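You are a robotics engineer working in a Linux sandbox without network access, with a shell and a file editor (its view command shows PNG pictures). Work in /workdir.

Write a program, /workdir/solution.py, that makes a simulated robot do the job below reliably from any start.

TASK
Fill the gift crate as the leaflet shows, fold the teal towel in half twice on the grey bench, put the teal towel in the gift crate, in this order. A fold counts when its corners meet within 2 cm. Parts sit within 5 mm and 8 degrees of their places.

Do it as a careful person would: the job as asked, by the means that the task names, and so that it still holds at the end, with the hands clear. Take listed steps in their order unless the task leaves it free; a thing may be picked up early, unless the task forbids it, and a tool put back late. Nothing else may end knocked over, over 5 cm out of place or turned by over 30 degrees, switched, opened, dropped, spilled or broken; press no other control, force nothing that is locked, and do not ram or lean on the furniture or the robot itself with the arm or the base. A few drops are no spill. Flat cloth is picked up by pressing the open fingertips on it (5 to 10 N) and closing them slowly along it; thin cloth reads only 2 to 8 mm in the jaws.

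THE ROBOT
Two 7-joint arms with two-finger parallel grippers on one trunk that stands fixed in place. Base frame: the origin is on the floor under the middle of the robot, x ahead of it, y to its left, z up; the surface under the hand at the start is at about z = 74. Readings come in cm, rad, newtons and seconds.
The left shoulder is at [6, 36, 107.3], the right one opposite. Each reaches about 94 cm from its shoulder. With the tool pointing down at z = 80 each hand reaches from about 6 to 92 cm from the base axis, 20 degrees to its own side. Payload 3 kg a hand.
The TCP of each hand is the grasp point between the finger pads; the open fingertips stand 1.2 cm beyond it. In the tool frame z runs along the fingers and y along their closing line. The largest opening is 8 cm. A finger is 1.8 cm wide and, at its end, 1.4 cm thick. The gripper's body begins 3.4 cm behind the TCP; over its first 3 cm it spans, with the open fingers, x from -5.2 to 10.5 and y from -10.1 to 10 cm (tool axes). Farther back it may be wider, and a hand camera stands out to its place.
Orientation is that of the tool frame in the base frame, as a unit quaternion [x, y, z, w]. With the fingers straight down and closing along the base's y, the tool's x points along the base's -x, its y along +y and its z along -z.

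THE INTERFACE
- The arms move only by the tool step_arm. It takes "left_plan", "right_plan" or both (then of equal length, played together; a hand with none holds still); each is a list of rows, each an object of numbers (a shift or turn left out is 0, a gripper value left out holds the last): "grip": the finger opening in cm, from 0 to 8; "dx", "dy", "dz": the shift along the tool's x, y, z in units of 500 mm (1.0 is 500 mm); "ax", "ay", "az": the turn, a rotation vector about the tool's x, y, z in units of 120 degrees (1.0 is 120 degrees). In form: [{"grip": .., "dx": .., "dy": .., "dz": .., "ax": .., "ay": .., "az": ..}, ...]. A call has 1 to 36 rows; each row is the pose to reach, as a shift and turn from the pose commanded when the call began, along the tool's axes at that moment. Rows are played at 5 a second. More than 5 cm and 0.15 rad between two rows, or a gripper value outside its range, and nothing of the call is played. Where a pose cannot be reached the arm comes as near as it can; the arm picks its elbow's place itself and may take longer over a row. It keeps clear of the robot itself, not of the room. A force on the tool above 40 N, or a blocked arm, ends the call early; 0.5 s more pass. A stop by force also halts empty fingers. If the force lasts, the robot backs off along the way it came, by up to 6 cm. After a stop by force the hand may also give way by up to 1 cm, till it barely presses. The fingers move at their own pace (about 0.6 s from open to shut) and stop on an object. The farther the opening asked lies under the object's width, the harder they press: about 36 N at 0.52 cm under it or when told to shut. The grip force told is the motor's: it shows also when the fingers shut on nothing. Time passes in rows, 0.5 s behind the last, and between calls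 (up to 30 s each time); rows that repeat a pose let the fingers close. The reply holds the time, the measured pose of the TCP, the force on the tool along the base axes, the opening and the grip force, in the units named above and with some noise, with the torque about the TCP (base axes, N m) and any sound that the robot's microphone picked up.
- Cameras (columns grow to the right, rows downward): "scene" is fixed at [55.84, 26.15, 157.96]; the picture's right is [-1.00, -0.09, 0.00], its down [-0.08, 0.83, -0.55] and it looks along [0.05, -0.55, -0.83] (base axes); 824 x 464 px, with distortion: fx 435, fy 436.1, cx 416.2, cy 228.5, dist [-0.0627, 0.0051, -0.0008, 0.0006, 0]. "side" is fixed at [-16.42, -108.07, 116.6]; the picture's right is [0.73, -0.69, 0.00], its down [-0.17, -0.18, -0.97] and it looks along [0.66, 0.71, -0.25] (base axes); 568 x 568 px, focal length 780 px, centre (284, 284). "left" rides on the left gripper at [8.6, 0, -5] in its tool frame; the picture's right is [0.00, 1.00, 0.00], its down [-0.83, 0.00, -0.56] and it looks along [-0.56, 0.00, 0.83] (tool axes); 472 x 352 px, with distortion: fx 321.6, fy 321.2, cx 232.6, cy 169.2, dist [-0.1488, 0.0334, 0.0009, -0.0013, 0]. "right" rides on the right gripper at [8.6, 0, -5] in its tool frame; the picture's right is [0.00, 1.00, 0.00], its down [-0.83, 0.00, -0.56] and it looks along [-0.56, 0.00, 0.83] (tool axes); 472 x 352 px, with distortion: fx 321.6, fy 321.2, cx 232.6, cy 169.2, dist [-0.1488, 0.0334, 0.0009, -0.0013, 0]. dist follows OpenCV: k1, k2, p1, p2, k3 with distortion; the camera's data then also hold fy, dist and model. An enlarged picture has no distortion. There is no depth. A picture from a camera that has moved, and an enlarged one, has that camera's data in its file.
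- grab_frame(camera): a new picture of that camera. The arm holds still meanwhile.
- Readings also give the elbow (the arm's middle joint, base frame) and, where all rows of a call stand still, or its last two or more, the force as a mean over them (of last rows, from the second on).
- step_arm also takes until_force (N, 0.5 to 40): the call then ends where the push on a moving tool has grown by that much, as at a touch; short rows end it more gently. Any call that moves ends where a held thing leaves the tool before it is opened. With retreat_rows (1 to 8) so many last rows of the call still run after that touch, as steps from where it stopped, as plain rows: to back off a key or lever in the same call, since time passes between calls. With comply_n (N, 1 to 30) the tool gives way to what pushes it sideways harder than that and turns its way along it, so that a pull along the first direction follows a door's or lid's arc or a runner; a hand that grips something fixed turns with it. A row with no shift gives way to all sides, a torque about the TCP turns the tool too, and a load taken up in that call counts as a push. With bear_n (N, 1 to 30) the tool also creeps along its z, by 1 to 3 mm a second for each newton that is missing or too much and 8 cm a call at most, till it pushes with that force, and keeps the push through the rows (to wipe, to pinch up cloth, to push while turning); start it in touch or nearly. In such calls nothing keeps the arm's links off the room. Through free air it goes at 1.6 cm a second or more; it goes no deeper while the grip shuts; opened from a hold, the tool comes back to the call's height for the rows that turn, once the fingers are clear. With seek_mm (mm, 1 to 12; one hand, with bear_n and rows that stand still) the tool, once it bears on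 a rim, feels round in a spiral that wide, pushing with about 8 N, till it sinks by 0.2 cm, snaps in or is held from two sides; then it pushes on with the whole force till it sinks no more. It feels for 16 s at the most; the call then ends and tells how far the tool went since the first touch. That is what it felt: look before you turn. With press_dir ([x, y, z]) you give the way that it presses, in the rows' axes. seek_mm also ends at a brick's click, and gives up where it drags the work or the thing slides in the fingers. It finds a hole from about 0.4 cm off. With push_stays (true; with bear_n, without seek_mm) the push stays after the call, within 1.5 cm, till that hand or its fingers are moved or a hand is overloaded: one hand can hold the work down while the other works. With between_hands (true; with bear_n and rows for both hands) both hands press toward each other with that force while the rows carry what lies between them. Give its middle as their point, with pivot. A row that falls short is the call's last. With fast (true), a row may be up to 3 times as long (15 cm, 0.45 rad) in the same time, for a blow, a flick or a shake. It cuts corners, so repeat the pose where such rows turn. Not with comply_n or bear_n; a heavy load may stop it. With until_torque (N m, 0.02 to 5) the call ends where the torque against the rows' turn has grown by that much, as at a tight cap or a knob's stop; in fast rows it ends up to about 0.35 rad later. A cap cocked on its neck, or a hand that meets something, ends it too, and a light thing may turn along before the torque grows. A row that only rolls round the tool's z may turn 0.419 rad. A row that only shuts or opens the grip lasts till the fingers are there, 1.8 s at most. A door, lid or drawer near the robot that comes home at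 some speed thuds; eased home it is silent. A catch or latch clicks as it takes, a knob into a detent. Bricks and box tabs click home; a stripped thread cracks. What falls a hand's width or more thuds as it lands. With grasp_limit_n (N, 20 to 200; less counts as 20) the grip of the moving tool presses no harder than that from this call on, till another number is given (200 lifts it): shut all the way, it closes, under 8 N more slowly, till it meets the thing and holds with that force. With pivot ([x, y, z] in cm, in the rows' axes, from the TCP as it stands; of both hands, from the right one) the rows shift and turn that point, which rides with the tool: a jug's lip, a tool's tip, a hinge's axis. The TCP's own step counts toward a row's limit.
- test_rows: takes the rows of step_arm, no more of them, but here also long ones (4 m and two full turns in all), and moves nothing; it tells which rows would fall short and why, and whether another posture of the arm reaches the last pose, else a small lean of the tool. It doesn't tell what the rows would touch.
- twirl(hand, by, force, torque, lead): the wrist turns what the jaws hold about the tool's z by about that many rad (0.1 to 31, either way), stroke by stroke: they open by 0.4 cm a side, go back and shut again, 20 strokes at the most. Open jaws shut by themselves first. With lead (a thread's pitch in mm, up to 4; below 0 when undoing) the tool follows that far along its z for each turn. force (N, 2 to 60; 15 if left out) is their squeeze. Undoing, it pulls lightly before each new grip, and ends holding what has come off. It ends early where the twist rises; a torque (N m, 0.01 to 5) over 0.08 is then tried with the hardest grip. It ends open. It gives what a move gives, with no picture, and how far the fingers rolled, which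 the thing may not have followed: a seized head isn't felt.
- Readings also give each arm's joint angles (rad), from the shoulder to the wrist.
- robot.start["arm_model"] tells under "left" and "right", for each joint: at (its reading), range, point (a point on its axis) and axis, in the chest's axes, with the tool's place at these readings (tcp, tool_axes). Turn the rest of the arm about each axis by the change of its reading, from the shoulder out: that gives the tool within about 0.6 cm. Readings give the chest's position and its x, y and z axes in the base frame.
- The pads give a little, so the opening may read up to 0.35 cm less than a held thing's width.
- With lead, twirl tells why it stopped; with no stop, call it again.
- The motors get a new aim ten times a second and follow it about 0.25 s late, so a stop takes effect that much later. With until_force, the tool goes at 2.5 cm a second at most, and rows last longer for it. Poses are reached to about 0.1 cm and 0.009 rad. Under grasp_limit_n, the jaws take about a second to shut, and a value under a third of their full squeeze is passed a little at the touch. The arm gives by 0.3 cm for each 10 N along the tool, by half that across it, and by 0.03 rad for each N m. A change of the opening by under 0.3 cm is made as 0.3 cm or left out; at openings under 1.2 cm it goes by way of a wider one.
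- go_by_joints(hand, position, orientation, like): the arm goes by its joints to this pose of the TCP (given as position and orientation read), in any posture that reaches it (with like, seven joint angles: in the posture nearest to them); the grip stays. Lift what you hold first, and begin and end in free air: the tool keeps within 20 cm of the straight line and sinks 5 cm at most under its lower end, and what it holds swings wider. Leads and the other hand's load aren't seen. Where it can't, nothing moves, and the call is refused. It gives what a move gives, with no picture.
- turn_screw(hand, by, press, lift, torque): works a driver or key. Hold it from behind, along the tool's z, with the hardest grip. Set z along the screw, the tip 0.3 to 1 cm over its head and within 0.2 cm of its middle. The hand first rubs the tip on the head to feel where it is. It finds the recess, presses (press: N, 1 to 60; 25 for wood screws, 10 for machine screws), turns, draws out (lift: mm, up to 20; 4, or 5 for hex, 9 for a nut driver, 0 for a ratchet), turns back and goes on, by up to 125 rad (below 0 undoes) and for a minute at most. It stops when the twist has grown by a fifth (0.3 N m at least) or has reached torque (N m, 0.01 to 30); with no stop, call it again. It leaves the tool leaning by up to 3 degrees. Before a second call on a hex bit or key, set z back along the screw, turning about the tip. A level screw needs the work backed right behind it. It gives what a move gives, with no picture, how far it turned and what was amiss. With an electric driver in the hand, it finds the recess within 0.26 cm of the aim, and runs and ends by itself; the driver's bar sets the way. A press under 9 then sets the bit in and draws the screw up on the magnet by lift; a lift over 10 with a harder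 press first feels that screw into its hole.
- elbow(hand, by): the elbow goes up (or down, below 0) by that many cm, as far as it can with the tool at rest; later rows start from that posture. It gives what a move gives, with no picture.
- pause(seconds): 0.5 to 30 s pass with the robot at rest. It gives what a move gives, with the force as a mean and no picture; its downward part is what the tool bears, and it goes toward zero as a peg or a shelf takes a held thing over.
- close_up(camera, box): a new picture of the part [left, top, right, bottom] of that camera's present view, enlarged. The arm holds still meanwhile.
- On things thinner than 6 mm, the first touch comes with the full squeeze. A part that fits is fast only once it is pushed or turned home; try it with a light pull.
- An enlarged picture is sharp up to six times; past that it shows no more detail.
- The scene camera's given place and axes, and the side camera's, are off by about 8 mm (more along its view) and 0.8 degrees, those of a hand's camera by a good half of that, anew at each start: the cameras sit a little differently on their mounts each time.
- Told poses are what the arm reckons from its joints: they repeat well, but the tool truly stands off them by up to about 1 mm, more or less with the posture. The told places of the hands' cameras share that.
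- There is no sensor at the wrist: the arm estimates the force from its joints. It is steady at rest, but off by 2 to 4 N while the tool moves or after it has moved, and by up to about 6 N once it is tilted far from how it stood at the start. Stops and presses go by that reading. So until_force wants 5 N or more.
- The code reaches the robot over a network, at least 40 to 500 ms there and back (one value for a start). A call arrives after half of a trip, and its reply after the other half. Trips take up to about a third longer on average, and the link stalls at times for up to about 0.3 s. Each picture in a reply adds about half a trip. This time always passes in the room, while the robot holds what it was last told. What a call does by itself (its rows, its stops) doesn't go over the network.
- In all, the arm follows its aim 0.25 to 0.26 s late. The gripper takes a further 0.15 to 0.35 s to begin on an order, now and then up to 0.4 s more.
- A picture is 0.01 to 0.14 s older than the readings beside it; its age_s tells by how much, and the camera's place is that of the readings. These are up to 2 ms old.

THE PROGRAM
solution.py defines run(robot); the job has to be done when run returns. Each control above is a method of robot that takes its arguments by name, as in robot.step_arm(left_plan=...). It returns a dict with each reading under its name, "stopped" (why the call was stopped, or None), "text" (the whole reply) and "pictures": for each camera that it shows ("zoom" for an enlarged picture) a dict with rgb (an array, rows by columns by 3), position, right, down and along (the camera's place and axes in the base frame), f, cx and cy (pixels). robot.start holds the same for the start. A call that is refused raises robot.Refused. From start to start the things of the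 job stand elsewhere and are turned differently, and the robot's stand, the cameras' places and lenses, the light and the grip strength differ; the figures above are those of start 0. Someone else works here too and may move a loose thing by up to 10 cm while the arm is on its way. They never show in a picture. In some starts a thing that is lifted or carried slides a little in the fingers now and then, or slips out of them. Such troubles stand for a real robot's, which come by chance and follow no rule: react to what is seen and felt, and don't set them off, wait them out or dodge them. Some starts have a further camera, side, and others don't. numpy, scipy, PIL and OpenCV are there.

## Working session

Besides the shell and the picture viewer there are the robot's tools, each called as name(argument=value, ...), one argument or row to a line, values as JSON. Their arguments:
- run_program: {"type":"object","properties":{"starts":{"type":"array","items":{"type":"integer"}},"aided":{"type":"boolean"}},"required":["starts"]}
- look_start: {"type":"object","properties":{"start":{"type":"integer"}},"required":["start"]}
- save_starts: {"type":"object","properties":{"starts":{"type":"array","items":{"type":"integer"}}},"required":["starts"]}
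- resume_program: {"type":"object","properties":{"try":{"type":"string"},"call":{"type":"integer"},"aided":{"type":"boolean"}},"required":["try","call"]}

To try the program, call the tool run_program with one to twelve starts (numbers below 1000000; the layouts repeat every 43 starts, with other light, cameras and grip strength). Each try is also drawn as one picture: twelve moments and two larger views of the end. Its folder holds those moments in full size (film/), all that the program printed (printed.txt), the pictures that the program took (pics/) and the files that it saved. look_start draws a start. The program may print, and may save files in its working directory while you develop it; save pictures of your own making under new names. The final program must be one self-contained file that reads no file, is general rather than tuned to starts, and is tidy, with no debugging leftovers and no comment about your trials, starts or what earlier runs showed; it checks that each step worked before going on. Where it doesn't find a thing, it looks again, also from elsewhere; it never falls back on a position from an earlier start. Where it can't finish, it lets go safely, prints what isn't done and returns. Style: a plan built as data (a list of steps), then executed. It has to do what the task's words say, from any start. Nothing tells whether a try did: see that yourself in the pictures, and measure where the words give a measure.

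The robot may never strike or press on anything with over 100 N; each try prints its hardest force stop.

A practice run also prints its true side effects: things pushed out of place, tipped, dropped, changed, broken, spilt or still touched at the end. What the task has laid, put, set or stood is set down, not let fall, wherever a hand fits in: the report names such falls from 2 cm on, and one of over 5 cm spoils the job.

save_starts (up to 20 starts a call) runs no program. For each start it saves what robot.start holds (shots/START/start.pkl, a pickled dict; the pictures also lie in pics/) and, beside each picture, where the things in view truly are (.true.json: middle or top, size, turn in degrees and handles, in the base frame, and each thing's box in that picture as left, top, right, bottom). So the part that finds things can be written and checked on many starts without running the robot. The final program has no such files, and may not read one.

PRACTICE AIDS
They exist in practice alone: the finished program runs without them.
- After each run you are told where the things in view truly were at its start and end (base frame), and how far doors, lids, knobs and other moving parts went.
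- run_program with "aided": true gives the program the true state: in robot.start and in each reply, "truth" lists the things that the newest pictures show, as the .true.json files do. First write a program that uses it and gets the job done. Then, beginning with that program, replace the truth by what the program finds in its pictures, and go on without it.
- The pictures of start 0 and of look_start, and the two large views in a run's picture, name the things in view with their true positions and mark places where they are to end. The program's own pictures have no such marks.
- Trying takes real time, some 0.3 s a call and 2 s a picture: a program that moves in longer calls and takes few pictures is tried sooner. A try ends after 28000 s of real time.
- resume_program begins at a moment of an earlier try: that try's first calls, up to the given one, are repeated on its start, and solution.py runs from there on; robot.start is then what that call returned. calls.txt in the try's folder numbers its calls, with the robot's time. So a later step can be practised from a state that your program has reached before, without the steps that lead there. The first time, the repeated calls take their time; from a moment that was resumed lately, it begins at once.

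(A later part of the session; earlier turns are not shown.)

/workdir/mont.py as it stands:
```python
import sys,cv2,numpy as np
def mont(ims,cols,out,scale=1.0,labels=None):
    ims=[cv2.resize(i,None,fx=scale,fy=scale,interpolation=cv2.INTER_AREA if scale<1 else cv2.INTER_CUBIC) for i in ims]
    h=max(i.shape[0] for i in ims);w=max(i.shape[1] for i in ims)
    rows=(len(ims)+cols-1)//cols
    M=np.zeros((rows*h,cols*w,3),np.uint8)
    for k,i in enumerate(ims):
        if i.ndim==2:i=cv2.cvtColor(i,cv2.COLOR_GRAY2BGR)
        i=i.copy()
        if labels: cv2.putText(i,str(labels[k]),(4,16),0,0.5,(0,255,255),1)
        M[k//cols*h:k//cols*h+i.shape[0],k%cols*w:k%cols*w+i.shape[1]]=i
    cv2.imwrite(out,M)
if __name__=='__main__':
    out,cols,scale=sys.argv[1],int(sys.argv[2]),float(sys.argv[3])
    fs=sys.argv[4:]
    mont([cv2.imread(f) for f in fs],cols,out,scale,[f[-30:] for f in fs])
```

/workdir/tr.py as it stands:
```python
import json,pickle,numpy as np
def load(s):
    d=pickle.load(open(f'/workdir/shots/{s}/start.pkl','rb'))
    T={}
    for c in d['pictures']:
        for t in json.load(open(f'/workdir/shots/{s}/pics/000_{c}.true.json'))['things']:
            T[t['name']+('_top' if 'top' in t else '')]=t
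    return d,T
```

```bash
cd /workdir && cat src/e_pack.py
```

```text
# ---------------------------------------------------------------- planning grasps

Grip = namedtuple("Grip", "width holds costs")                  # holds: tool poses in the part's frame
Station = namedtuple("Station", "frames costs extra_opening")   # poses that the part may have
Move = namedtuple("Move", "cost width hold start goal direct", defaults=[None] * 5)
PICK_PLAY, RELEASE_PLAY = 1.2, 0.7          # how much wider than the part the fingers open
DROPS = (0.0, 0.4, 0.8, 1.15)               # where the fingers do not fit, the pocket guides the last bit
MOST_LEAN = 62.0


class Relief:
    """The heights of the things on the bench, widened by several margins."""

    CELL, SPAN, MARGINS = 0.15, 51.0, (1, 3, 6, 40)

    def __init__(self, world, but):
        bodies, centre = [*world.bodies(but), world.leaflet()], apply(world.bench(), (0, -12, 0))
        self.corner = centre[:2] - self.SPAN
        steps = np.arange(0, 2 * self.SPAN, self.CELL)
        grid = np.stack(np.meshgrid(steps, steps, [BENCH_Z], indexing="ij"), -1).reshape(-1, 3) + (*self.corner, 0)
        eye = np.append(centre[:2], 1e5)
        rays = unit(grid - eye)
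        heights = (eye[2] + cast(bodies, eye, rays)[0] * rays[:, 2]).reshape(len(steps), -1).astype(np.float32)
        kernels = [cv2.getStructuringElement(cv2.MORPH_ELLIPSE, (2 * m + 1, 2 * m + 1)) for m in self.MARGINS]
        self.maps = np.array([cv2.dilate(heights, kernel) for kernel in kernels])

    def gaps(self, points, margin):
        """How high the points are above the map with this number."""
        cells = np.clip((points[..., :2] - self.corner) / self.CELL + 0.5, 0, self.maps.shape[1] - 1).astype(np.int32)
        return points[..., 2] - self.maps[margin][cells[..., 0], cells[..., 1]]

    def crowding(self, tools, opening):
        """The cost of how near the hand comes to things at the tool poses."""
        skin = hand_skin(opening)
        points, finger = apply_each(tools, skin), skin[:, 2] > -3.39
        near = self.gaps(points, 1)
        blocked = np.minimum(self.gaps(points[:, finger], 0).min(1), near[:, ~finger].min(1)) < -0.02
        return np.where(blocked, np.inf, 1.0 * (near.min(1) < 0.25) + 0.4 * (self.gaps(points, 2).min(1) < 0.55))


def faces_of(part):
    """The pairs of faces that the pads can press: frame (closing along y), width, half sizes, cost."""
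    (thick, wide, _), tall = part.half, part.height / 2
    if len(part.solids) > 1:
        return [(pose(UP * 3.3), 3.2, 0.25, 3.1, 0.0), (pose(UP * 8.0), 2.2, 0.25, 0.8, 0.3)]
    middle = pose(UP * tall)
    if part.round:
        faces, end = [(middle, 2 * wide, 0.25, tall, 0.0)], (0.8 * wide, 0.8 * wide)
    else:
        faces, end = [(middle, 2 * wide, thick, tall, 0.25 * (thick > 0.5)),
                      (middle @ pose(axes=about("z", 90)), 2 * thick, wide, tall, 1.0 * (thick < 0.5))], (thick, wide)
    if part.height < 7:
        faces += [(middle @ pose(axes=about("x", way)), part.height, *end, 0.0) for way in (-90, 90)]
    return faces


@lru_cache(None)
def grips_of(name):
    """All ways to have the part between the pads; deep holds with much contact are cheap."""
    pad = np.array(list(product(np.linspace(-0.9, 0.9, 13), [0], np.linspace(-0.8, TIP, 14))))
    grips = []
    for frame, width, across, along, cost in faces_of(Body(name, PARTS[name].solids)):
        sideways = [u * side for u in (0.35, 0.7, 1.05, 1.35, 2.0) for side in (-1, 1) if u < across + 1.25]
        holds, costs = [], []
        for pitch, u in product(range(-180, 180, 9), [0.0, *sideways]):
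            ring = np.array([pose((u, 0, v), tool_axes(0, pitch)) for v in np.arange(along + 0.3, -along - 0.4, -0.3)])
            x, _, z = np.moveaxis(apply_each(ring, pad), -1, 0)
            touch = (np.abs(x) <= across) & (np.abs(z) <= along)
            depth = np.minimum(along - np.where(touch, z, 9).min(1), along + np.where(touch, z, -9).max(1))
            contact = touch.mean(1) / min(1, across / 0.9)
            firm = (contact > 0.08) & (depth > min(0.9, along))
            if PARTS[name].solids[0].round:
                beside = np.abs(z) <= along
                firm &= (np.where(beside, x, 9).min(1) < -0.5) & (np.where(beside, x, -9).max(1) > 0.5)
            total = cost + 0.5 * np.maximum(3 - depth, 0) ** 2 + 0.15 * np.maximum(4.3 - depth, 0) + 0.4 * abs(u)
            holds.append(frame @ ring[firm])
            costs.append((total + 3 * np.maximum(0.6 - contact, 0))[firm])
        grips.append(Grip(width, np.vstack(holds), np.concatenate(costs)))
    return grips


def posture_costs(world, relief, tools):
    """The cost of leaning, twisting and stretching the arm for the tool poses."""
    hand, costs = world.packer, np.full(tools.shape[:-2], np.inf)
    usable = (-tools[..., 2, 2] > np.cos(np.radians(MOST_LEAN))) & (np.abs(tools[..., 2, 1]) < 0.4)
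    tools = tools[usable]
    lean = np.degrees(np.arccos(np.clip(-tools[:, 2, 2], -1, 1)))
    spare = np.minimum(spare_reach(hand, tools), spare_reach(hand, pose(UP * 9) @ tools))
    cost = (lean / 55) ** 2 + lean / 120 + (twist(hand, tools) / 150) ** 2 + np.maximum(2 - spare, 0) / 3
    cost += 5 * np.abs(tools[:, 2, 1])
    for miss in world.misses:
        off = np.abs(tools - miss)
        cost += 2.0 * (off[:, :3, :3].max((1, 2)) < 0.25) * (off[:, :3, 3].max(1) < 2.5)
    costs[usable] = np.where((spare > 0.6) & (relief.gaps(wrist(hand, tools), 3) > 7.5), cost, np.inf)
    return costs


def cheapest_move(world, relief, part, grips, stations):
    """The hold that serves all the stations best, with the part's pose at the first and the last."""
    best, shape = Move(np.inf), part.at(np.eye(4))
    sway = max(length(station.frames[0, :2, 2]) for station in stations)
    for grip in grips:
        level = np.all([np.abs(grip.holds[:, :3, 1] @ s.frames[:, 2, :3].T).min(1) < 0.4 for s in stations], axis=0)
        holds = grip.holds[level]
        prices = grip.costs[level] + 0.4 * sway * np.abs(holds[:, 2, 3] - part.height / 2)
        tables = [posture_costs(world, relief, s.frames @ holds[:, None]) + s.costs for s in stations]
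        bounds = prices + sum(table.min(1) for table in tables)
        skin = hand_skin(grip.width + 0.55)
        skin = skin[(np.abs(skin[:, 1]) < 5) & (skin[:, 2] > -11)]
        order = np.argsort(bounds)
        for batch in np.array_split(order, len(order) // 16 + 1):
            batch = batch[bounds[batch] < best.cost - 0.02]
            if not len(batch):
                break
            fits = shape.distance(apply_each(holds[batch], skin)).min(1) > 0.25
            totals, choices = np.where(fits | (len(stations) == 1 == len(holds)), prices[batch], np.inf), []
            for station, table in zip(stations, tables):
                costs = table[batch]
                row, column = np.nonzero(costs + totals[:, None] < best.cost)
                opening = min(8.0, grip.width + station.extra_opening)
                costs[row, column] += relief.crowding(station.frames[column] @ holds[batch][row], opening)
                totals = totals + costs.min(1)
                choices.append(station.frames[costs.argmin(1)])
            k = totals.argmin()
            if totals[k] < best.cost:
                best = Move(totals[k], grip.width, holds[batch][k], choices[0][k], choices[-1][k])
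    return best


def like_poses(part, frame):
    """The poses in which the part looks the same."""
    if part.round and 1 < tilt_of(frame) < 179:
        level = unit(np.cross(UP, frame[:3, 2]))
        frame = pose(frame[:3, 3], np.column_stack([np.cross(level, frame[:3, 2]), level, frame[:3, 2]]))
    return [frame @ pose(axes=about("z", turn)) for turn in range(0, 360, 15 if part.round else 180)]


def resting_places(world, relief, part):
    """Free spots near the part where it can be set down and taken anew: standing, and lying."""
    bench = world.bench()
    spots = [apply(bench, (x, y, 0)) for x, y in product((-9, -3, 3), (-42, -36, -30, -24, -18, 18))]
    spots = [spot for spot in spots if relief.gaps(spot, 3) > -0.1]
    spots = sorted(spots, key=lambda spot: length(spot - part.middle) + 30 * (apply(invert(bench), spot)[1] > 0))[:2]
    bay = apply(world.crate.pose, (*BAY.mean(0), CRATE_FLOOR))
    upright = [(standing(spot, spot[2], yaw_of(world.crate.pose) + turn), 1.5)
               for spot, turn in product([*spots, bay], range(0, 360, 30)) if relief.gaps(spot, 3) > -0.1]
    lying = []
    for spot, turn, side in product(spots, range(-90, 91, 30), range(4)):
        axes = about("z", azimuth(world.packer, spot) + turn) @ about("y", -90) @ about("z", 90 * side)
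        if part.half[0] > 0.5 or side % 2 == 0:
            lying.append((pose(spot + UP * part.half[side % 2], axes) @ pose(-UP * part.height / 2), 9 + abs(turn) / 20))
    return [Station(np.array([frame for frame, _ in places]),
                    np.array([cost + length(frame[:3, 3] - part.middle) / 40 for frame, cost in places]), PICK_PLAY)
            for places in (upright, lying) if places]


def plan_move(world, relief, part, held=None, may_seat=True):
    """The part's next move: straight into its place, or to a spot where it can be taken better.

    If it is held already, held is its grip.
    """
    grips = [held] if held else grips_of(part.name)
    here = [] if held else [Station(np.array(like_poses(part, part.pose)), 0.0, PICK_PLAY)]
    seats = like_poses(part, world.seat(part))
    there = Station(np.array([shifted(seat, UP * drop) for drop in DROPS for seat in seats]),
                    1.5 * np.repeat(DROPS, len(seats)), RELEASE_PLAY)
    move = cheapest_move(world, relief, part, grips * may_seat, [*here, there])._replace(direct=True)
    if move.cost > 3:
        last_move = min(cheapest_move(world, relief, part, grips_of(part.name), [there]).cost, 20)
        for spots in resting_places(world, relief, part):
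            spots = spots._replace(costs=spots.costs + last_move)
            if move.cost > spots.costs.min() + 0.3:
                detour = cheapest_move(world, relief, part, grips, [*here, spots])._replace(direct=False)
                move = min(move, detour, key=lambda option: option.cost)
    return move


def low_route(world, relief, part, hold, goal):
    """Tool poses that take the held part to above the goal, as low as the things on the way allow."""
    hand, start = world.packer, world.arms.pose(world.packer)
    load = apply(invert(hold), skin_of(part.name)[0])
    count = max(2, row_count(hand, start, goal, 1.5, ROW_TURN))
    straight = np.array([start, *between(hand, start, goal, count)])
    way = np.append((goal - start)[:2, 3], 0)
    routes = []
    for bulge in (0, -0.2, 0.2, -0.4, 0.4):
        tools = straight.copy()
        tools[:, :3, 3] += np.outer(np.sin(np.linspace(0, np.pi, count + 1)), np.cross(UP, way)) * bulge
        tools[:, 2, 3] += np.maximum(1.8 - relief.gaps(apply_each(tools, load), 2).min(1),
                                     1.0 - relief.gaps(apply_each(tools, hand_skin(8.0)), 2).min(1))
        z = np.maximum.reduce([np.pad(tools[:, 2, 3], 1, "edge")[k:k + count + 1] for k in range(3)])
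        tools[:, 2, 3] = np.minimum(np.maximum.accumulate(z), np.maximum.accumulate(z[::-1])[::-1])
        short = np.maximum(0.5 - spare_reach(hand, tools).min(), 0)
        routes.append((tools[:, 2, 3].mean() + 4 * abs(bulge) + 50 * short, tools))
    tools = min(routes, key=lambda route: route[0])[1]
    return [*tools[:-1:2], tools[-1]]


# ---------------------------------------------------------------- filling the crate

LOOK_HEIGHT = 8.0                           # above the grasp, where the part is in mid picture
POCKET_DEPTH = 2.2


def likeliest(world, part, view, frames):
    """The pose, among many, whose colours the picture bears out best."""
    frames = np.array(frames)
    return frames[Evidence(view, part, world.bodies(part)).score(frames[:, :3, :3], frames[:, :3, 3])[0].argmax()]


def best_fit(world, part, view, starts, weights, pivot=None):
    """Aligns the part from several poses, of which the first is favoured; returns the share and the pose."""
    fits = []
    for start in starts:
        trial = part.at(start)
        share = align(trial, [view], world.bodies(part), weights, (1.0, 0.5, 0.3, 0.2), pivot=pivot)
        fits.append((share - 0.06 * bool(fits), trial.pose))
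    return max(fits, key=lambda fit: fit[0])


def pick_up(world, part, move):
    """Takes the part; returns its hold, or None."""
    arms, hand = world.arms, world.packer
    opening, part.pose = min(8.0, move.width + PICK_PLAY), move.start
    tools = [part.pose @ move.hold, move.goal @ move.hold]
    if not arms.travel(hand, shifted(tools[0], UP * LOOK_HEIGHT), opening):
        world.misses.append(tools[0])
        return None
    if not world.confirm(part, [world.look(hand)]):
        world.locate(part)
        return None
    tools[0] = part.pose @ move.hold
    way = [tools[0], shifted(tools[0], UP * 6), shifted(tools[1], UP * 6), tools[1]]
    for tool, frames in zip(tools, (way[:1], way)):
        if not arms.can_reach({hand: frames}):
            world.misses.append(tool)
            return None
    back = unit(UP - tools[0][2, 1] * tools[0][:3, 1])
    if not arms.move(hand, shifted(tools[0], back * 5)):
        arms.move(hand, tools[0], shift=1.0, until_force=10)
    if length((arms.pose(hand) - tools[0])[:3, 3]) < 0.5:
        arms.grip(hand, 0)
        if abs(arms.width(hand) - move.width) < 0.5:
            return invert(part.pose) @ pose(arms.pose(hand)[:3, 3], tools[0][:3, :3])
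    world.misses.append(tools[0])
    let_go(world, opening)
    world.locate(part)
    return None


def let_go(world, opening):
    arms, hand = world.arms, world.packer
    tool = arms.pose(hand)
    back = unit(UP - tool[2, 1] * tool[:3, 1])
    arms.grip(hand, min(8.0, opening))
    arms.move(hand, shifted(tool, back * 3), shifted(tool, back * 3 + UP * 6), shift=2.0)


def measure_hold(world, part, hold, view):
    """The hold after the part may have slid or tipped in the fingers."""
    tool = world.arms.pose(world.packer)
    expected, axes = tool @ invert(hold), np.kron(np.eye(2), tool[:3, :3])

    def tipped(pitch, roll, slide):
        return tool @ pose(axes=about("y", pitch) @ about("x", roll)) @ invert(tool) @ shifted(expected, -UP * slide)

    def weights(*spread):
        return axes @ np.diag(np.array(spread) ** -2.0) @ axes.T

    share, frame = best_fit(world, part, view, [expected], weights(0.2, 0.05, 0.4, 0.01, 0.02, 0.005), tool[:3, 3])
    guess = likeliest(world, part, view, [tipped(*change) for change in product(
        range(-24, 25, 6), range(-15, 16, 5), np.arange(0, 3.3, 0.4))])
    starts = [guess] + [tipped(pitch, roll, 0.6) for pitch, roll in ((0, 0), (-12, 0), (12, 0), (0, -9), (0, 9))]
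    loose = best_fit(world, part, view, starts, weights(0.3, 0.15, 0.6, 0.08, 0.08, 0.01), tool[:3, 3])
    if loose[0] > max(share + 0.04, 0.5):
        share, frame = loose
    part.pose = frame if share > 0.4 else expected
    return invert(part.pose) @ tool


def bring(world, relief, part, move, hold):
    """Carries the part to its goal and lowers it there. Returns the move as made, or None if the part is lost."""
    arms, hand, tries = world.arms, world.packer, 0

    def landing():
        goal = move.goal
        if move.direct:
            goal = min(like_poses(part, world.seat(part)), key=lambda seat: length((seat - move.goal)[:3, 0]))
        return goal @ hold

    def held():
        part.pose = arms.pose(hand) @ invert(hold)
        return arms.width(hand) > min(move.width - 1.3, 1.5)

    for _ in range(6):
        route = low_route(world, relief, part, hold, landing())
        route.append(at_height(landing(), max(route[-1][2, 3], landing()[2, 3] + 2.3 + POCKET_DEPTH * move.direct)))
        rise = min(route[0][2, 3], arms.pose(hand)[2, 3] + 4)
        stopped = arms.move(hand, at_height(arms.pose(hand), rise), shift=1.5) or arms.move(hand, *route, shift=3.2)
        if not held():
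            return None
        view, planned = world.look(hand), move.hold
        hold = measure_hold(world, part, hold, view)
        replan = np.abs(hold - planned)[:3, :3].max() > 0.1 or length((hold - planned)[:3, 3]) > 1.0 or tries == 2
        if move.direct and not stopped and not world.follow_crate([view]) and not tries:
            world.relocate_crate(hand)
            relief, replan, tries = Relief(world, part), True, 1
        if replan:
            grip = Grip(round(arms.width(hand) + 0.1, 1), hold[None], np.zeros(1))
            change = plan_move(world, relief, part, grip, tries < 2)
            move, tries = (move._replace(hold=hold) if change.hold is None else change), tries + (tries == 2)
        if replan or stopped:
            continue
        drop = (move.goal[2, 3] - world.seat(part)[2, 3]) * move.direct
        arms.move(hand, at_height(landing(), arms.pose(hand)[2, 3]))
        arms.move(hand, shifted(landing(), UP * (drop if drop > 0.1 else -1.0)), shift=0.5, until_force=8)
        if held() and move.direct and 1.45 < arms.pose(hand)[2, 3] - landing()[2, 3] < 2.6:
            arms.call("step_arm", **{hand + "_plan": [{}] * 3}, bear_n=10, seek_mm=4,
                      press_dir=(-arms.pose(hand)[2, :3]).tolist())
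        if not held():
            return None
        if not move.direct or arms.pose(hand)[2, 3] - landing()[2, 3] < 1.45:
            return move
        tries += 1
    arms.move(hand, shifted(arms.pose(hand), -UP * 8), shift=0.5, until_force=8)
    return None


def came_to_rest(world, part, move):
    """Looks whether the part that was just let go stays where it was put."""
    view = world.look(world.packer)
    part.pose = world.seat(part) if move.direct else move.goal
    if move.direct:
        higher = likeliest(world, part, view, [shifted(part.pose, UP * z) for z in np.arange(0, 3, 0.2)])
        _, frame = best_fit(world, part, view, [part.pose, higher], freedom(part.pose, 0.1, 0.4, turn=0.05))
        if frame[2, 3] > part.pose[2, 3] + 0.6:
            return False
    if not world.confirm(part, [view]):
        return False
    world.note(part)
    return move.direct == (part.name in world.packed)


def pack(world, name):
    """Moves the part until it is seen in its place."""
    part, world.misses = world.parts[name], []
    for _ in range(12):
        if name in world.packed:
            return
        relief = Relief(world, part)
        move = plan_move(world, relief, part)
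        if move.hold is None:
            raise Failed(f"the {name} cannot be taken where it lies")
        hold = pick_up(world, part, move)
        if hold is not None:
            made = bring(world, relief, part, move, hold)
            let_go(world, move.width + (PICK_PLAY if made and not made.direct else RELEASE_PLAY))
            if not made or not came_to_rest(world, part, made):
                world.locate(part)
    raise Failed(f"the {name} does not go into its place")


def check_packing(world):
    """Looks at the filled crate from three sides and puts right what does not sit in its place."""
    for _ in range(3):
        views = world.look_around(world.packer, apply(world.crate.pose, (10, 0, 4)), 30, (-65, 0, 65), -10)
        if not world.follow_crate(views):
            world.relocate_crate(world.packer)
            continue
        for part in world.parts.values():
            seen = part.at(part.pose)
            if world.settle(seen, views) < 0.35 or not world.is_seated(seen):
                world.locate(part)
        if len(world.packed) == len(PARTS):
            return
        for name in PARTS:
            pack(world, name)
    raise Failed("the parts do not all sit in their places")
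```

```bash
cd /workdir && for s in 100 106 109; do echo == $s; cut -c1-200 runs/030_start$s/trace.txt | head -70; done
```

```text
== 100
19|24 stock right worst (0.16231065735114628, 'scent roller')
19|24 gift card c0.2 w6.0 [ 0.35  0.   -3.  ] tw8 l0 tw-8 l0 direct dz0.0
32|49 hand crea c4.4 w4.4 [0.35 0.   0.  ] tw-12 l0 tw12 l0 direct dz1.2
45|84 lotion bo c1.9 w3.2 [ 0.  0. -3.] tw-33 l18 tw21 l18 direct dz0.0
51|95   DROP at 3 of 15
53|99   LOST lotion bo 0.0
61|111   LOCATED lotion bo crate xy [  4.23 -12.52   5.77] axis [0.01 0.25 0.97] err [ 0.06  0.06 -0.03] tilt 14/15  LOG 19
61|111 lotion bo c2.1 w3.2 [ 0.  0. -3.] tw89 l3 tw22 l18 direct dz0.0
74|138 body wash c1.9 w3.2 [ 0.  0. -3.] tw2 l9 tw-72 l8 direct dz0.0
80|148   DROP at 6 of 17
82|153   LOST body wash 0.0
120|225   LOCATED body wash crate xy [-4.91 -6.04  2.23] axis [-0.85  0.52 -0.  ] err [-0.04 -0.05  0.03] tilt 90/90  LOG 41
120|225 body wash c15.2 w3.2 [ 0.7  0.  -4.5] tw-38 l17 tw0 l8 REST dz0.6
122|234   unconfirmed ['pick_up'] body wash err [-0.04 -0.05  0.03] tilt 90/90 LOG 42
159|307   LOCATED body wash crate xy [-4.87 -6.08  2.19] axis [-0.85  0.53  0.  ] err [ 0.02 -0.07 -0.01] tilt 90/90  LOG 60
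159|307   not picked
159|307 body wash c15.2 w3.2 [ 0.7  0.  -4.5] tw-38 l17 tw0 l8 REST dz0.6
161|314   unconfirmed ['pick_up'] body wash err [ 0.02 -0.07 -0.01] tilt 90/90 LOG 61
168|324   LOCATED body wash crate xy [-4.87 -6.09  2.17] axis [-0.86  0.52  0.  ] err [ 0.01 -0.08 -0.03] tilt 90/90  LOG 64
168|324   not picked
168|324 body wash c15.2 w3.2 [ 0.7  0.  -4.5] tw-37 l17 tw0 l8 REST dz0.6
170|329   unconfirmed ['pick_up'] body wash err [ 0.01 -0.08 -0.03] tilt 90/90 LOG 65
177|339   LOCATED body wash crate xy [-4.85 -6.07  2.11] axis [-0.85  0.52  0.  ] err [ 0.02 -0.07 -0.09] tilt 90/90  LOG 68
177|339   not picked
177|339 body wash c17.3 w2.2 [ 0.7  0.  -0.3] tw-40 l9 tw0 l8 REST dz0.6
179|345   unconfirmed ['pick_up'] body wash err [ 0.02 -0.07 -0.09] tilt 90/90 LOG 69
186|355   LOCATED body wash crate xy [-4.84 -6.06  2.09] axis [-0.86  0.51  0.  ] err [ 0.01 -0.04 -0.11] tilt 90/90  LOG 72
186|355   not picked
186|355 body wash c17.3 w2.2 [ 0.7  0.  -0.3] tw-39 l8 tw0 l8 REST dz0.6
188|361   unconfirmed ['pick_up'] body wash err [ 0.01 -0.04 -0.11] tilt 90/90 LOG 73
237|448   LOCATED body wash crate xy [-4.86 -6.08  2.15] axis [-0.85  0.52  0.  ] err [ 0.   -0.08 -0.05] tilt 90/90  LOG 97
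237|448   not picked
237|448 body wash c15.2 w3.2 [ 0.7  0.  -4.5] tw-38 l17 tw0 l8 REST dz0.6
239|453   unconfirmed ['pick_up'] body wash err [ 0.   -0.08 -0.05] tilt 90/90 LOG 98
246|463   LOCATED body wash crate xy [-4.85 -6.08  2.12] axis [-0.86  0.52  0.  ] err [ 0.01 -0.08 -0.08] tilt 90/90  LOG 101
246|463   not picked
246|463 body wash c17.3 w2.2 [ 0.7  0.  -0.3] tw-40 l8 tw0 l8 REST dz0.6
248|470   unconfirmed ['pick_up'] body wash err [ 0.01 -0.08 -0.08] tilt 90/90 LOG 102
279|524   LOCATED body wash crate xy [-4.86 -6.08  2.16] axis [-0.85  0.52  0.  ] err [ 0.   -0.07 -0.04] tilt 90/90  LOG 117
279|524   not picked
279|524 body wash c15.2 w3.2 [ 0.7  0.  -4.5] tw-38 l17 tw0 l8 REST dz0.6
281|530   unconfirmed ['pick_up'] body wash err [ 0.   -0.07 -0.04] tilt 90/90 LOG 118
306|575   LOCATED body wash crate xy [-4.87 -6.09  2.16] axis [-0.86  0.52  0.  ] err [-0.   -0.08 -0.04] tilt 90/90  LOG 130
306|575   not picked
306|575 body wash c15.2 w3.2 [ 0.7  0.  -4.5] tw-37 l17 tw0 l8 REST dz0.6
308|580   unconfirmed ['pick_up'] body wash err [-0.   -0.08 -0.04] tilt 90/90 LOG 131
345|645   LOCATED body wash crate xy [-4.86 -6.08  2.18] axis [-0.86  0.52  0.  ] err [ 0.   -0.05 -0.02] tilt 90/90  LOG 149
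345|645   not picked
345|645 body wash c15.2 w3.2 [ 0.7  0.  -4.5] tw-38 l17 tw0 l8 REST dz0.6
347|650   unconfirmed ['pick_up'] body wash err [ 0.   -0.05 -0.02] tilt 90/90 LOG 150
354|660   LOCATED body wash crate xy [-4.82 -6.06  2.1 ] axis [-0.85  0.53  0.  ] err [ 0.04 -0.03 -0.1 ] tilt 90/90  LOG 153
354|660   not picked
354|660 body wash c17.3 w2.2 [ 0.7  0.  -0.3] tw-41 l9 tw0 l8 REST dz0.6
356|666   unconfirmed ['pick_up'] body wash err [ 0.04 -0.03 -0.1 ] tilt 90/90 LOG 154
363|675   LOCATED body wash crate xy [-4.84 -6.05  2.06] axis [-0.87  0.5   0.  ] err [ 0.01 -0.03 -0.14] tilt 90/90  LOG 157
363|675   not picked
364|678 end
== 106
19|28 stock right worst (0.3552299194368395, 'scent roller')
19|28 gift card c1.6 w6.0 [ 0.   0.  -1.2] tw2 l17 tw-13 l18 direct dz0.0
32|55 hand crea c4.8 w4.4 [0.35 0.   0.  ] tw6 l0 tw6 l0 direct dz1.2
38|75   DROP at 7 of 17
40|80   LOST hand crea 0.0
48|93   LOCATED hand crea crate xy [-2.96 -3.32  2.8 ] axis [0. 0. 1.] err [-0.11 -0.03 -0.  ] tilt 0/0  LOG 16
48|93 hand crea c4.8 w4.4 [0.35 0.   0.  ] tw4 l0 tw6 l0 direct dz1.2
61|124 lotion bo c1.9 w3.2 [ 0.  0. -3.] tw-29 l18 tw16 l18 direct dz0.0
74|150 body wash c2.2 w3.2 [ 0.  0. -3.] tw5 l17 tw-61 l17 direct dz0.0
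87|177 shampoo b c2.8 w3.2 [-0.7  0.  -3. ] tw5 l18 tw-49 l17 direct dz0.0
93|190   DROP at 1 of 19
95|193   LOST shampoo b 0.0
103|206   LOCATED shampoo b crate xy [  6.65 -19.59   6.  ] axis [-0.  0.  1.] err [-0.03  0.1  -0.  ] tilt 0/0  LOG 29
103|206 shampoo b c2.8 w3.2 [-0.7  0.  -3. ] tw2 l18 tw-49 l17 direct dz0.0
116|235 nail brus c2.9 w2.0 [-0.  -0.7 -0.3] tw96 l8 tw80 l8 direct dz0.0
124|255   hold changed [ 0.06 -0.02  0.56] 1 deg err [-0.11  0.08 -0.17] tilt 1/5
127|265   STOP ['bring'] stopped in row 3 (right hand): it sank and bears again, or is held from two sides; the commanded pose is now t
127|265   SEEK stopped in row 3 (right hand): it sank and bears again, or is held from two side
130|268 lip balm c0.3 w1.9 [ 0.   0.  -1.8] tw-40 l0 tw-1 l0 direct dz0.0
143|296 scent rol c0.6 w1.9 [ 0.   0.  -2.1] tw-3 l0 tw46 l0 direct dz0.0
149|308   DROP at 1 of 15
151|311   LOST scent rol 0.0
165|338   LOCATED scent rol crate xy [ -4.74 -21.42   2.24] axis [ 0.08 -0.97 -0.22] err [ 0.02  0.03 -0.06] tilt 103/105  LOG 45
165|338 scent rol c16.4 w1.9 [ 0.7  0.  -7.2] tw90 l15 tw0 l8 REST dz-0.0
178|365 scent rol c11.1 w1.9 [ 0.7  0.  -3.9] tw0 l8 tw0 l8 REST dz-0.0
192|384 scent rol c11.1 w1.9 [ 0.7  0.  -3.9] tw0 l8 tw0 l8 REST dz-0.0
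206|404 scent rol c11.1 w1.9 [ 0.7  0.  -3.9] tw0 l8 tw0 l8 REST dz-0.0
220|423 scent rol c11.1 w1.9 [ 0.7  0.  -3.9] tw0 l8 tw0 l8 REST dz-0.0
234|441 scent rol c12.1 w1.9 [ 0.7  0.  -3.9] tw0 l8 tw0 l8 REST dz-0.0
248|461 scent rol c11.1 w1.9 [ 0.7  0.  -3.9] tw0 l8 tw0 l8 REST dz-0.0
262|480 scent rol c11.1 w1.9 [ 0.7  0.  -3.9] tw0 l8 tw0 l8 REST dz-0.0
276|499 scent rol c11.1 w1.9 [ 0.7  0.  -3.9] tw0 l8 tw0 l8 REST dz-0.0
290|520 scent rol c11.1 w1.9 [ 0.7  0.  -3.9] tw0 l8 tw0 l8 REST dz-0.0
304|540 scent rol c12.1 w1.9 [ 0.7  0.  -3.9] tw0 l8 tw0 l8 REST dz-0.0
320|562 end
== 109
19|25 stock right worst (0.23262233738398846, 'nail brush carton')
19|25 gift card c0.2 w6.0 [ 0.35  0.   -3.  ] tw2 l0 tw-23 l0 direct dz0.0
32|52 hand crea c4.4 w4.4 [0.35 0.   0.  ] tw0 l0 tw-1 l0 direct dz1.2
38|76   DROP at 5 of 20
40|82   LOST hand crea 0.0
48|94   LOCATED hand crea crate xy [24.22  7.86  2.2 ] axis [-0. -0.  1.] err [ 0.12 -0.04 -0.  ] tilt 0/0  LOG 16
48|94 hand crea c4.4 w4.4 [0.35 0.   0.  ] tw-2 l0 tw0 l0 direct dz1.2
49|115   SHORT ['pick_up']
51|120   unconfirmed ['pick_up'] hand crea err [22.52  0.06 73.2 ] tilt 0/126 LOG 17
52|121   SHORT ['locate']
53|122   SHORT ['locate']
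56|130   SHORT ['locate']
64|142   RELOCATED crate
95|209 end
```

```bash
cd /workdir && ls runs/030_start109; sed -n 44,62p runs/030_start109/calls.txt | cut -c1-260; for s in 108 112 113; do echo == $s; grep -vE "^[0-9|]+ (gift|hand cr).*direct" runs/030_start$s/trace.txt | cut -c1-170 | head -24; done
```

```text
calls.txt
film
film.png
log.pkl
pics
printed.txt
solution.py
trace.txt
44 81.9 s step_arm
45 83.2 s step_arm
46 85.0 s step_arm
47 87.0 s step_arm
48 87.2 s grab_frame
49 91.5 s step_arm
50 91.6 s grab_frame
51 94.2 s step_arm
52 94.4 s grab_frame
53 115.4 s step_arm
54 119.7 s go_by_joints
55 119.9 s grab_frame
56 121.2 s step_arm
57 122.1 s step_arm
58 127.6 s go_by_joints
59 127.8 s grab_frame
60 129.8 s step_arm
61 133.1 s go_by_joints
62 133.3 s grab_frame
== 108
19|22 stock right worst (0.45997877380964014, 'nail brush carton')
38|68   DROP at 12 of 18
40|73   LOST hand crea 0.0
48|85   LOCATED hand crea crate xy [ 7.12 -6.55  5.2 ] axis [ 0. -0.  1.] err [ 0.07 -0.08  0.  ] tilt 0/0  LOG 16
61|118 lotion bo c1.9 w3.2 [ 0.  0. -3.] tw-38 l18 tw17 l18 direct dz0.0
74|140 body wash c1.9 w3.2 [ 0.  0. -3.] tw0 l9 tw-76 l9 direct dz0.0
80|150   DROP at 10 of 17
82|155   LOST body wash 0.0
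90|165   LOCATED body wash crate xy [9.11 2.42 4.8 ] axis [ 0.93  0.3  -0.23] err [ 0.23 -0.01  0.2 ] tilt 104/90  LOG 26
90|165 body wash c17.1 w3.2 [-0.7  0.  -6. ] tw1 l13 tw121 l27 REST dz0.6
92|172   unconfirmed ['pick_up'] body wash err [ 0.23 -0.01  0.2 ] tilt 104/90 LOG 27
99|182   LOCATED body wash crate xy [8.92 2.35 4.45] axis [0.96 0.29 0.  ] err [ 0.01 -0.1  -0.15] tilt 90/90  LOG 30
99|182   not picked
99|182 body wash c16.5 w3.2 [-0.35  0.   -5.4 ] tw0 l9 tw-120 l8 REST dz0.6
101|189   unconfirmed ['pick_up'] body wash err [ 0.01 -0.1  -0.15] tilt 90/90 LOG 31
108|199   LOCATED body wash crate xy [9.21 2.47 3.43] axis [0.92 0.27 0.29] err [ 0.32  0.05 -1.17] tilt 73/90  LOG 34
108|199   not picked
109|209 end
== 112
19|25 stock right worst (0.3105108704873493, 'scent roller')
38|72   DROP at 9 of 15
40|77   LOST hand crea 0.0
48|90   LOCATED hand crea crate xy [  2.45 -10.88   7.21] axis [-0.  0.  1.] err [ 0.01 -0.17  0.01] tilt 0/0  LOG 16
61|125 lotion bo c1.9 w3.2 [ 0.  0. -3.] tw-34 l18 tw15 l18 direct dz0.0
67|137   DROP at 8 of 15
69|142   LOST lotion bo 0.0
83|167   LOCATED lotion bo crate xy [-2.54 -6.41  2.13] axis [-0.99 -0.1   0.  ] err [ 0.07 -0.14 -0.07] tilt 90/90  LOG 26
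83|167 lotion bo c19.6 w2.2 [ 0.7  0.  -0.3] tw-9 l17 tw0 l8 REST dz0.6
96|195 lotion bo c11.4 w3.2 [ 0.7  0.  -4.5] tw0 l8 tw0 l8 REST dz0.6
110|216 lotion bo c11.4 w3.2 [ 0.35  0.   -4.5 ] tw0 l9 tw0 l8 REST dz0.6
124|236 lotion bo c11.1 w3.2 [ 0.35  0.   -4.5 ] tw0 l0 tw0 l0 REST dz0.6
138|257 lotion bo c11.0 w3.2 [ 0.35  0.   -4.5 ] tw0 l0 tw0 l0 REST dz0.6
147|271   hold changed [ 0.3  -0.03  0.43] 0 deg err [ 0.  -0.1  0.1] tilt 90/90
152|278 lotion bo c11.1 w3.2 [ 0.35  0.   -4.5 ] tw0 l0 tw0 l0 REST dz0.6
166|298 lotion bo c11.1 w3.2 [ 0.35  0.   -4.5 ] tw0 l0 tw0 l0 REST dz0.6
180|317 lotion bo c11.1 w3.2 [ 0.35  0.   -4.5 ] tw0 l0 tw0 l0 REST dz0.6
194|335 lotion bo c11.1 w3.2 [ 0.35  0.   -4.5 ] tw0 l0 tw0 l0 REST dz0.6
208|354 lotion bo c11.1 w3.2 [ 0.35  0.   -4.5 ] tw0 l0 tw0 l0 REST dz0.6
222|373 lotion bo c11.1 w3.2 [ 0.35  0.   -4.5 ] tw0 l0 tw0 l0 REST dz0.6
238|395 end
== 113
19|22 stock right worst (0.18166608416297264, 'scent roller')
45|78 lotion bo c1.9 w3.2 [-0.35  0.   -3.  ] tw-31 l9 tw27 l9 direct dz0.0
51|90   DROP at 7 of 15
53|94   LOST lotion bo 0.0
61|106   LOCATED lotion bo crate xy [ 8.81 -5.87  5.86] axis [ 0.81 -0.    0.58] err [0.14 0.1  0.06] tilt 54/55  LOG 19
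61|106 lotion bo c2.9 w3.2 [-0.35  0.   -3.3 ] tw-14 l27 tw28 l27 direct dz0.0
74|129 body wash c1.9 w3.2 [ 0.  0. -3.] tw-5 l8 tw-81 l9 direct dz0.0
87|153 shampoo b c1.3 w3.2 [ 0.  0. -3.] tw0 l0 tw65 l0 direct dz0.0
93|164   DROP at 9 of 25
95|169   LOST shampoo b 0.0
103|181   LOCATED shampoo b crate xy [ 0.7  -8.37  5.  ] axis [0. 0. 1.] err [0.07 0.03 0.  ] tilt 0/0  LOG 29
103|181 shampoo b c1.5 w3.2 [ 0.  0. -3.] tw72 l0 tw65 l0 direct dz0.0
116|205 nail brus c3.0 w2.0 [-0.   -1.05 -0.3 ] tw94 l8 tw77 l9 direct dz0.0
129|231 lip balm c0.2 w1.9 [ 0.   0.  -1.8] tw4 l0 tw-6 l0 direct dz0.0
135|243   DROP at 2 of 23
137|246   LOST lip balm 0.0
145|258   LOCATED lip balm crate xy [-16.19 -24.12   2.51] axis [ 0.12  0.99 -0.  ] err [0.12 0.07 0.01] tilt 90/90  LOG 39
145|258 lip balm c11.3 w1.9 [ 0.7  0.  -3.3] tw-91 l8 tw0 l8 REST dz-0.1
158|284 lip balm c10.6 w1.9 [ 0.7  0.  -3.3] tw0 l8 tw0 l8 REST dz-0.1
172|302 lip balm c11.6 w1.9 [ 0.7  0.  -3.3] tw0 l8 tw0 l8 REST dz-0.1
186|319 lip balm c10.6 w1.9 [ 0.7  0.  -3.3] tw0 l8 tw0 l8 REST dz-0.1
200|337 lip balm c10.6 w1.9 [ 0.7  0.  -3.3] tw0 l8 tw0 l8 REST dz-0.1
214|354 lip balm c10.6 w1.9 [ 0.7  0.  -3.3] tw0 l8 tw0 l8 REST dz-0.1
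228|370 lip balm c11.6 w1.9 [ 0.7  0.  -3.3] tw0 l8 tw0 l8 REST dz-0.1
```

```bash
cd /workdir && cat mock.py; cat ds.py | head -60
```

```text
"""Kinematic mock: python mock.py start [drop spec]"""
import sys,time,numpy as np,cv2,pickle
import solution as S
from solution import *
from ds import true_bodies,NAMES
from tr import load
COL={'red':(170,40,40),'pink':(200,130,170),'purple':(90,50,150),'blue':(50,110,170),'green':(25,95,55),'insert':(75,105,78),'yellow':(190,175,60),'cap':(190,170,115),'wood':(180,145,100),'orange':(190,100,45),'white':(215,215,215),'black':(35,35,35),'holder':(105,105,108),'bench':(165,165,165),'hand':(45,45,45),'teal':(50,150,150)}
class Mock:
    class Refused(Exception): pass
    def __init__(s,n,falls={}):
        st,T=load(n); s.start=st; s.B=true_bodies(T); s.falls=dict(falls); s.t=0; s.held=None; s.calls=0; s.pics=[]
        A=Arms(s); s.P={h:A.pose(h) for h in HANDS}; s.W={h:8. for h in HANDS}; s.pic0=st['pictures']['left']; s.rng=np.random.default_rng(n)
    def reply(s,stopped=None,text=''):
        s.calls+=1; r=dict(stopped=stopped,text=text,time=s.t,pictures={})
        for h in HANDS: r.update({h+'_position':s.P[h][:3,3].tolist(),h+'_orientation':Rotation.from_matrix(s.P[h][:3,:3]).as_quat().tolist(),h+'_width':s.W[h],h+'_wrist_force':[0,0,0],h+'_elbow':0})
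        return r
    def goal(s,base,row): return base@pose(np.array([row.get(k,0) for k in('dx','dy','dz')])*50,spin(np.array([row.get(k,0) for k in('ax','ay','az')])*np.radians(120)))
    def test_rows(s,**k):
        for h in HANDS:
            for row in k.get(h+'_plan',[]):
                assert len(k[h+'_plan'])<=36
                if spare_reach(h,s.goal(s.P[h],row))<0: return {'rows that would fall short':1,'text':''}
        return {}
    def go_by_joints(s,**k): raise s.Refused('no')
    def pause(s,seconds): return s.reply()
    def step_arm(s,**k):
        for h in HANDS:
            base=s.P[h]; rows=k.get(h+'_plan',[]); assert len(rows)<=36
            for row in rows:
                g=s.goal(base,row); d=invert(s.P[h])@g; s.t+=.2
                assert length(d[:3,3])<5 and length(spin_vector(d[:3,:3]))<.15,(length(d[:3,3]),length(spin_vector(d[:3,:3])))
                if spare_reach(h,g)<0: return s.reply(None,'out of reach')
                s.P[h]=g
                if 'grip' in row:
                    w=row['grip']
                    if s.held and s.held[0]==h:
                        if w>s.W[h]: s.release()
                        else: w=s.W[h]
                    elif w<.1:
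                        for n in PARTS:
                            b=s.B[n]; y=np.arange(-4,4,.02); m=max((b.distance(apply(g,np.c_[y*0+x,y,y*0+z]))<0).sum() for x in np.arange(-.88,.9,.22) for z in(-.5,.3,1.18))*.02
                            if m and b.distance(g[:3,3])<1.6: s.held=(h,b,invert(g)@b.pose); w=m; s.t0=s.t
                    s.W[h]=w
                pts=apply(g,hand_skin(round(s.W[h],1)))
                for b in s.B.values():
                    if b.distance(g[:3,3])<15 and not(s.held and b is s.held[1]) and b.distance(pts).min()<-.1: print('   HIT hand',b.name,round(b.distance(pts).min(),2))
                if s.held and s.held[0]==h:
                    b=s.held[1]; b.pose=g@s.held[2]
                    if s.falls.get(b.name) and s.t-s.t0>2: s.fall(b); s.W[h]=0; return s.reply('the held thing left the tool')
                    if k.get('until_force'):
                        c=s.B['gift crate']; seat=c.pose@pose(PARTS[b.name].seat); low=apply(b.pose,skin_of(b.name)[0])[:,2].min()
                        floor=seat[2,3] if length((seat-b.pose)[:2,3])<.5 else 74.6 if c.distance(np.append(b.pose[:2,3],74.3))<0 else 74
                        if low<floor: s.P[h]=shifted(g,UP*(floor-low)); b.pose=s.P[h]@s.held[2]; return s.reply('force')
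        s.t+=.6; return s.reply()
    def fall(s,b):
        s.held=None; x,y,z,yaw,tilt,roll=s.falls.pop(b.name); R=about('z',yaw)@about('y',tilt)@about('z',roll)
        b.pose=pose(apply(s.B['gift crate'].pose,(x,y,0)),R)@pose(-UP*b.height/2); b.pose[2,3]+=74+z-apply(b.pose,skin_of(b.name)[0])[:,2].min(); print('   FALL',b.name)
    def release(s):
        b=s.held[1]; s.held=None; seat=s.B['gift crate'].pose@pose(PARTS[b.name].seat); e=invert(seat)@b.pose
        print('   release',b.name,e[:3,3].round(2),'tilt %.1f'%tilt_of(e),'t %.0f'%s.t)
        if length(e[:2,3])<.5: b.pose=standing(seat[:3,3],seat[2,3],yaw_of(b.pose))
    def grab_frame(s,camera):
        g=s.P[camera]; R=g[:3,:3]; p={k:s.pic0[k] for k in('f','fy','cx','cy','dist')}
        p.update(position=apply(g,LENS),right=R[:,1],down=R@unit([-.83,0,-.56]),along=R@unit([-.56,0,.83]),rgb=np.full((352,472,3),128,np.uint8))
        v=View(p,Camera(),g,s.W[camera]); px=np.stack(np.meshgrid(np.arange(472),np.arange(352)),-1).reshape(-1,2); rays=v.rays(px); B=list(s.B.values())
        d,c,o=cast(B+[make_hand(s.W[camera],g,.01)],v.position,rays); im=np.zeros((len(c),3))
        for n in np.unique(c): im[c==n]=COL[n]
        X=v.position+rays*d[:,None]
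        for i,b in enumerate(B):
            m=np.flatnonzero(o==i); L=apply(invert(b.pose),X[m])
            if not len(m): continue
            im[m]*=(.8+.2*(b.distance(X[m]+UP*.05)>.03))[:,None]
            for r in b.rims:
                q=np.abs(L-r.centre); ins=((np.hypot(q[:,0],q[:,1])<r.half[0]) if r.round else (q[:,:2]<r.half[:2]).all(1))&(q[:,2]<.3); im[m[ins]]*=.7
            if b.name in SEAM: im[m[L[:,2]>b.height-SEAM[b.name]]]+=12
            elif b.name in PARTS and not b.round: im[m[(L[:,2]>b.height*.55)&(L[:,2]<b.height*.9)&(np.sin(L[:,1]*9)>.5)&(abs(L[:,1])<2.2)]]*=.4
        p['rgb']=np.clip(cv2.GaussianBlur(im.reshape(352,472,3),(0,0),.6)+s.rng.normal(size=(352,472,3))*2,0,255).astype(np.uint8); s.pics.append(p['rgb'])
        r=s.reply(); r['pictures']={camera:p}; del r['time']; return r
if __name__=='__main__':
    np.set_printoptions(suppress=True,precision=2,linewidth=170)
    m=Mock(int(sys.argv[1]),eval(sys.argv[2]) if len(sys.argv)>2 else {}); t0=time.time()
    old=S.plan_move
    def pm(w,rl,p,*a):
        t=time.time(); mv=r=old(w,rl,p,*a)
        if mv.hold is not None:
            f=lambda F:'tw%d l%d'%(twist(w.packer,F@mv.hold),np.degrees(np.arccos(-(F@mv.hold)[2,2])))
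            print(p.name[:8],'c%.1f w%.1f'%(mv.cost,mv.width),'tcp',(mv.hold[:3,3]-UP*p.height),f(mv.start),f(mv.goal),'direct' if mv.direct else 'REST','dz%.1f'%(mv.goal[2,3]-w.seat(p)[2,3]),'%.1fs'%(time.time()-t))
        return r
    S.plan_move=pm
    try: S.run(m)
    finally: print('calls',m.calls,'pics',len(m.pics),'%.0fs'%(time.time()-t0)); cv2.imwrite('v/m.png',np.hstack(m.pics[-3:])[...,::-1])
import pickle,glob,numpy as np,cv2,sys
from mont import mont
RUNS={3:'025_start3',17:'025_start17',**{s:'026_start%d'%s for s in (0,11,18,23,29,33,36,42)}}
def log(s): return pickle.load(open('/workdir/runs/%s/log.pkl'%RUNS.get(s,s),'rb'))
def bgr(e): return np.ascontiguousarray(e['pic']['rgb'][...,::-1])
import importlib,solution as S
from solution import *
NAMES={'gift card':'gift card','hand cream jar':'hand cream jar','lotion bottle':'small lotion bottle','body wash bottle':'small body wash bottle','shampoo bottle':'small shampoo bottle','nail brush carton':'nail brush carton','scent roller':'scent roller','lip balm':'lip balm','soap carton':'guest soap carton','gift crate':'gift crate','holder':'toiletries holder'}
def true_bodies(T):
    out={}
    for b in [*[Body(n,p.solids) for n,p in PARTS.items()],make_crate(),make_holder()]:
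        t=T.get(NAMES[b.name])
        if t and t['tilt']<3: b.pose=standing(t['centre'],t['foot_top_z'][0],t['yaw']+90); out[b.name]=b
    return out
def views(L):
    cams={h:Camera() for h in HANDS}
    for e in L:
        if e['cam'] in HANDS: e['view']=View(e['pic'],cams[e['cam']],e['tool'],e['w'])
    return cams
def draw(v,bodies,match=0,sc=2,others=None):
    im=cv2.resize(np.ascontiguousarray(v.picture['rgb'][...,::-1]),None,fx=sc,fy=sc,interpolation=cv2.INTER_CUBIC)
    for b in bodies:
        O=[o for o in (others or bodies) if o.name!=b.name]
        if match:
            P,sl,mi,w=match_edges(v,b,O,match)
            if not len(P): continue
            Q=v.project(P+sl*(mi/(sl**2).sum(1))[:,None])
            for q,ww in zip(Q,w): cv2.circle(im,tuple(np.round(((q+.5)*sc-.5)*8).astype(int)),8,(0,255,0) if ww>.15 else (0,0,255),-1,cv2.LINE_AA,3)
        else: P=visible_edges(v,b,O)[0]
        for q in v.project(P): cv2.circle(im,tuple(np.round(((q+.5)*sc-.5)*8).astype(int)),7,(255,255,0),-1,cv2.LINE_AA,3)
    return im
```

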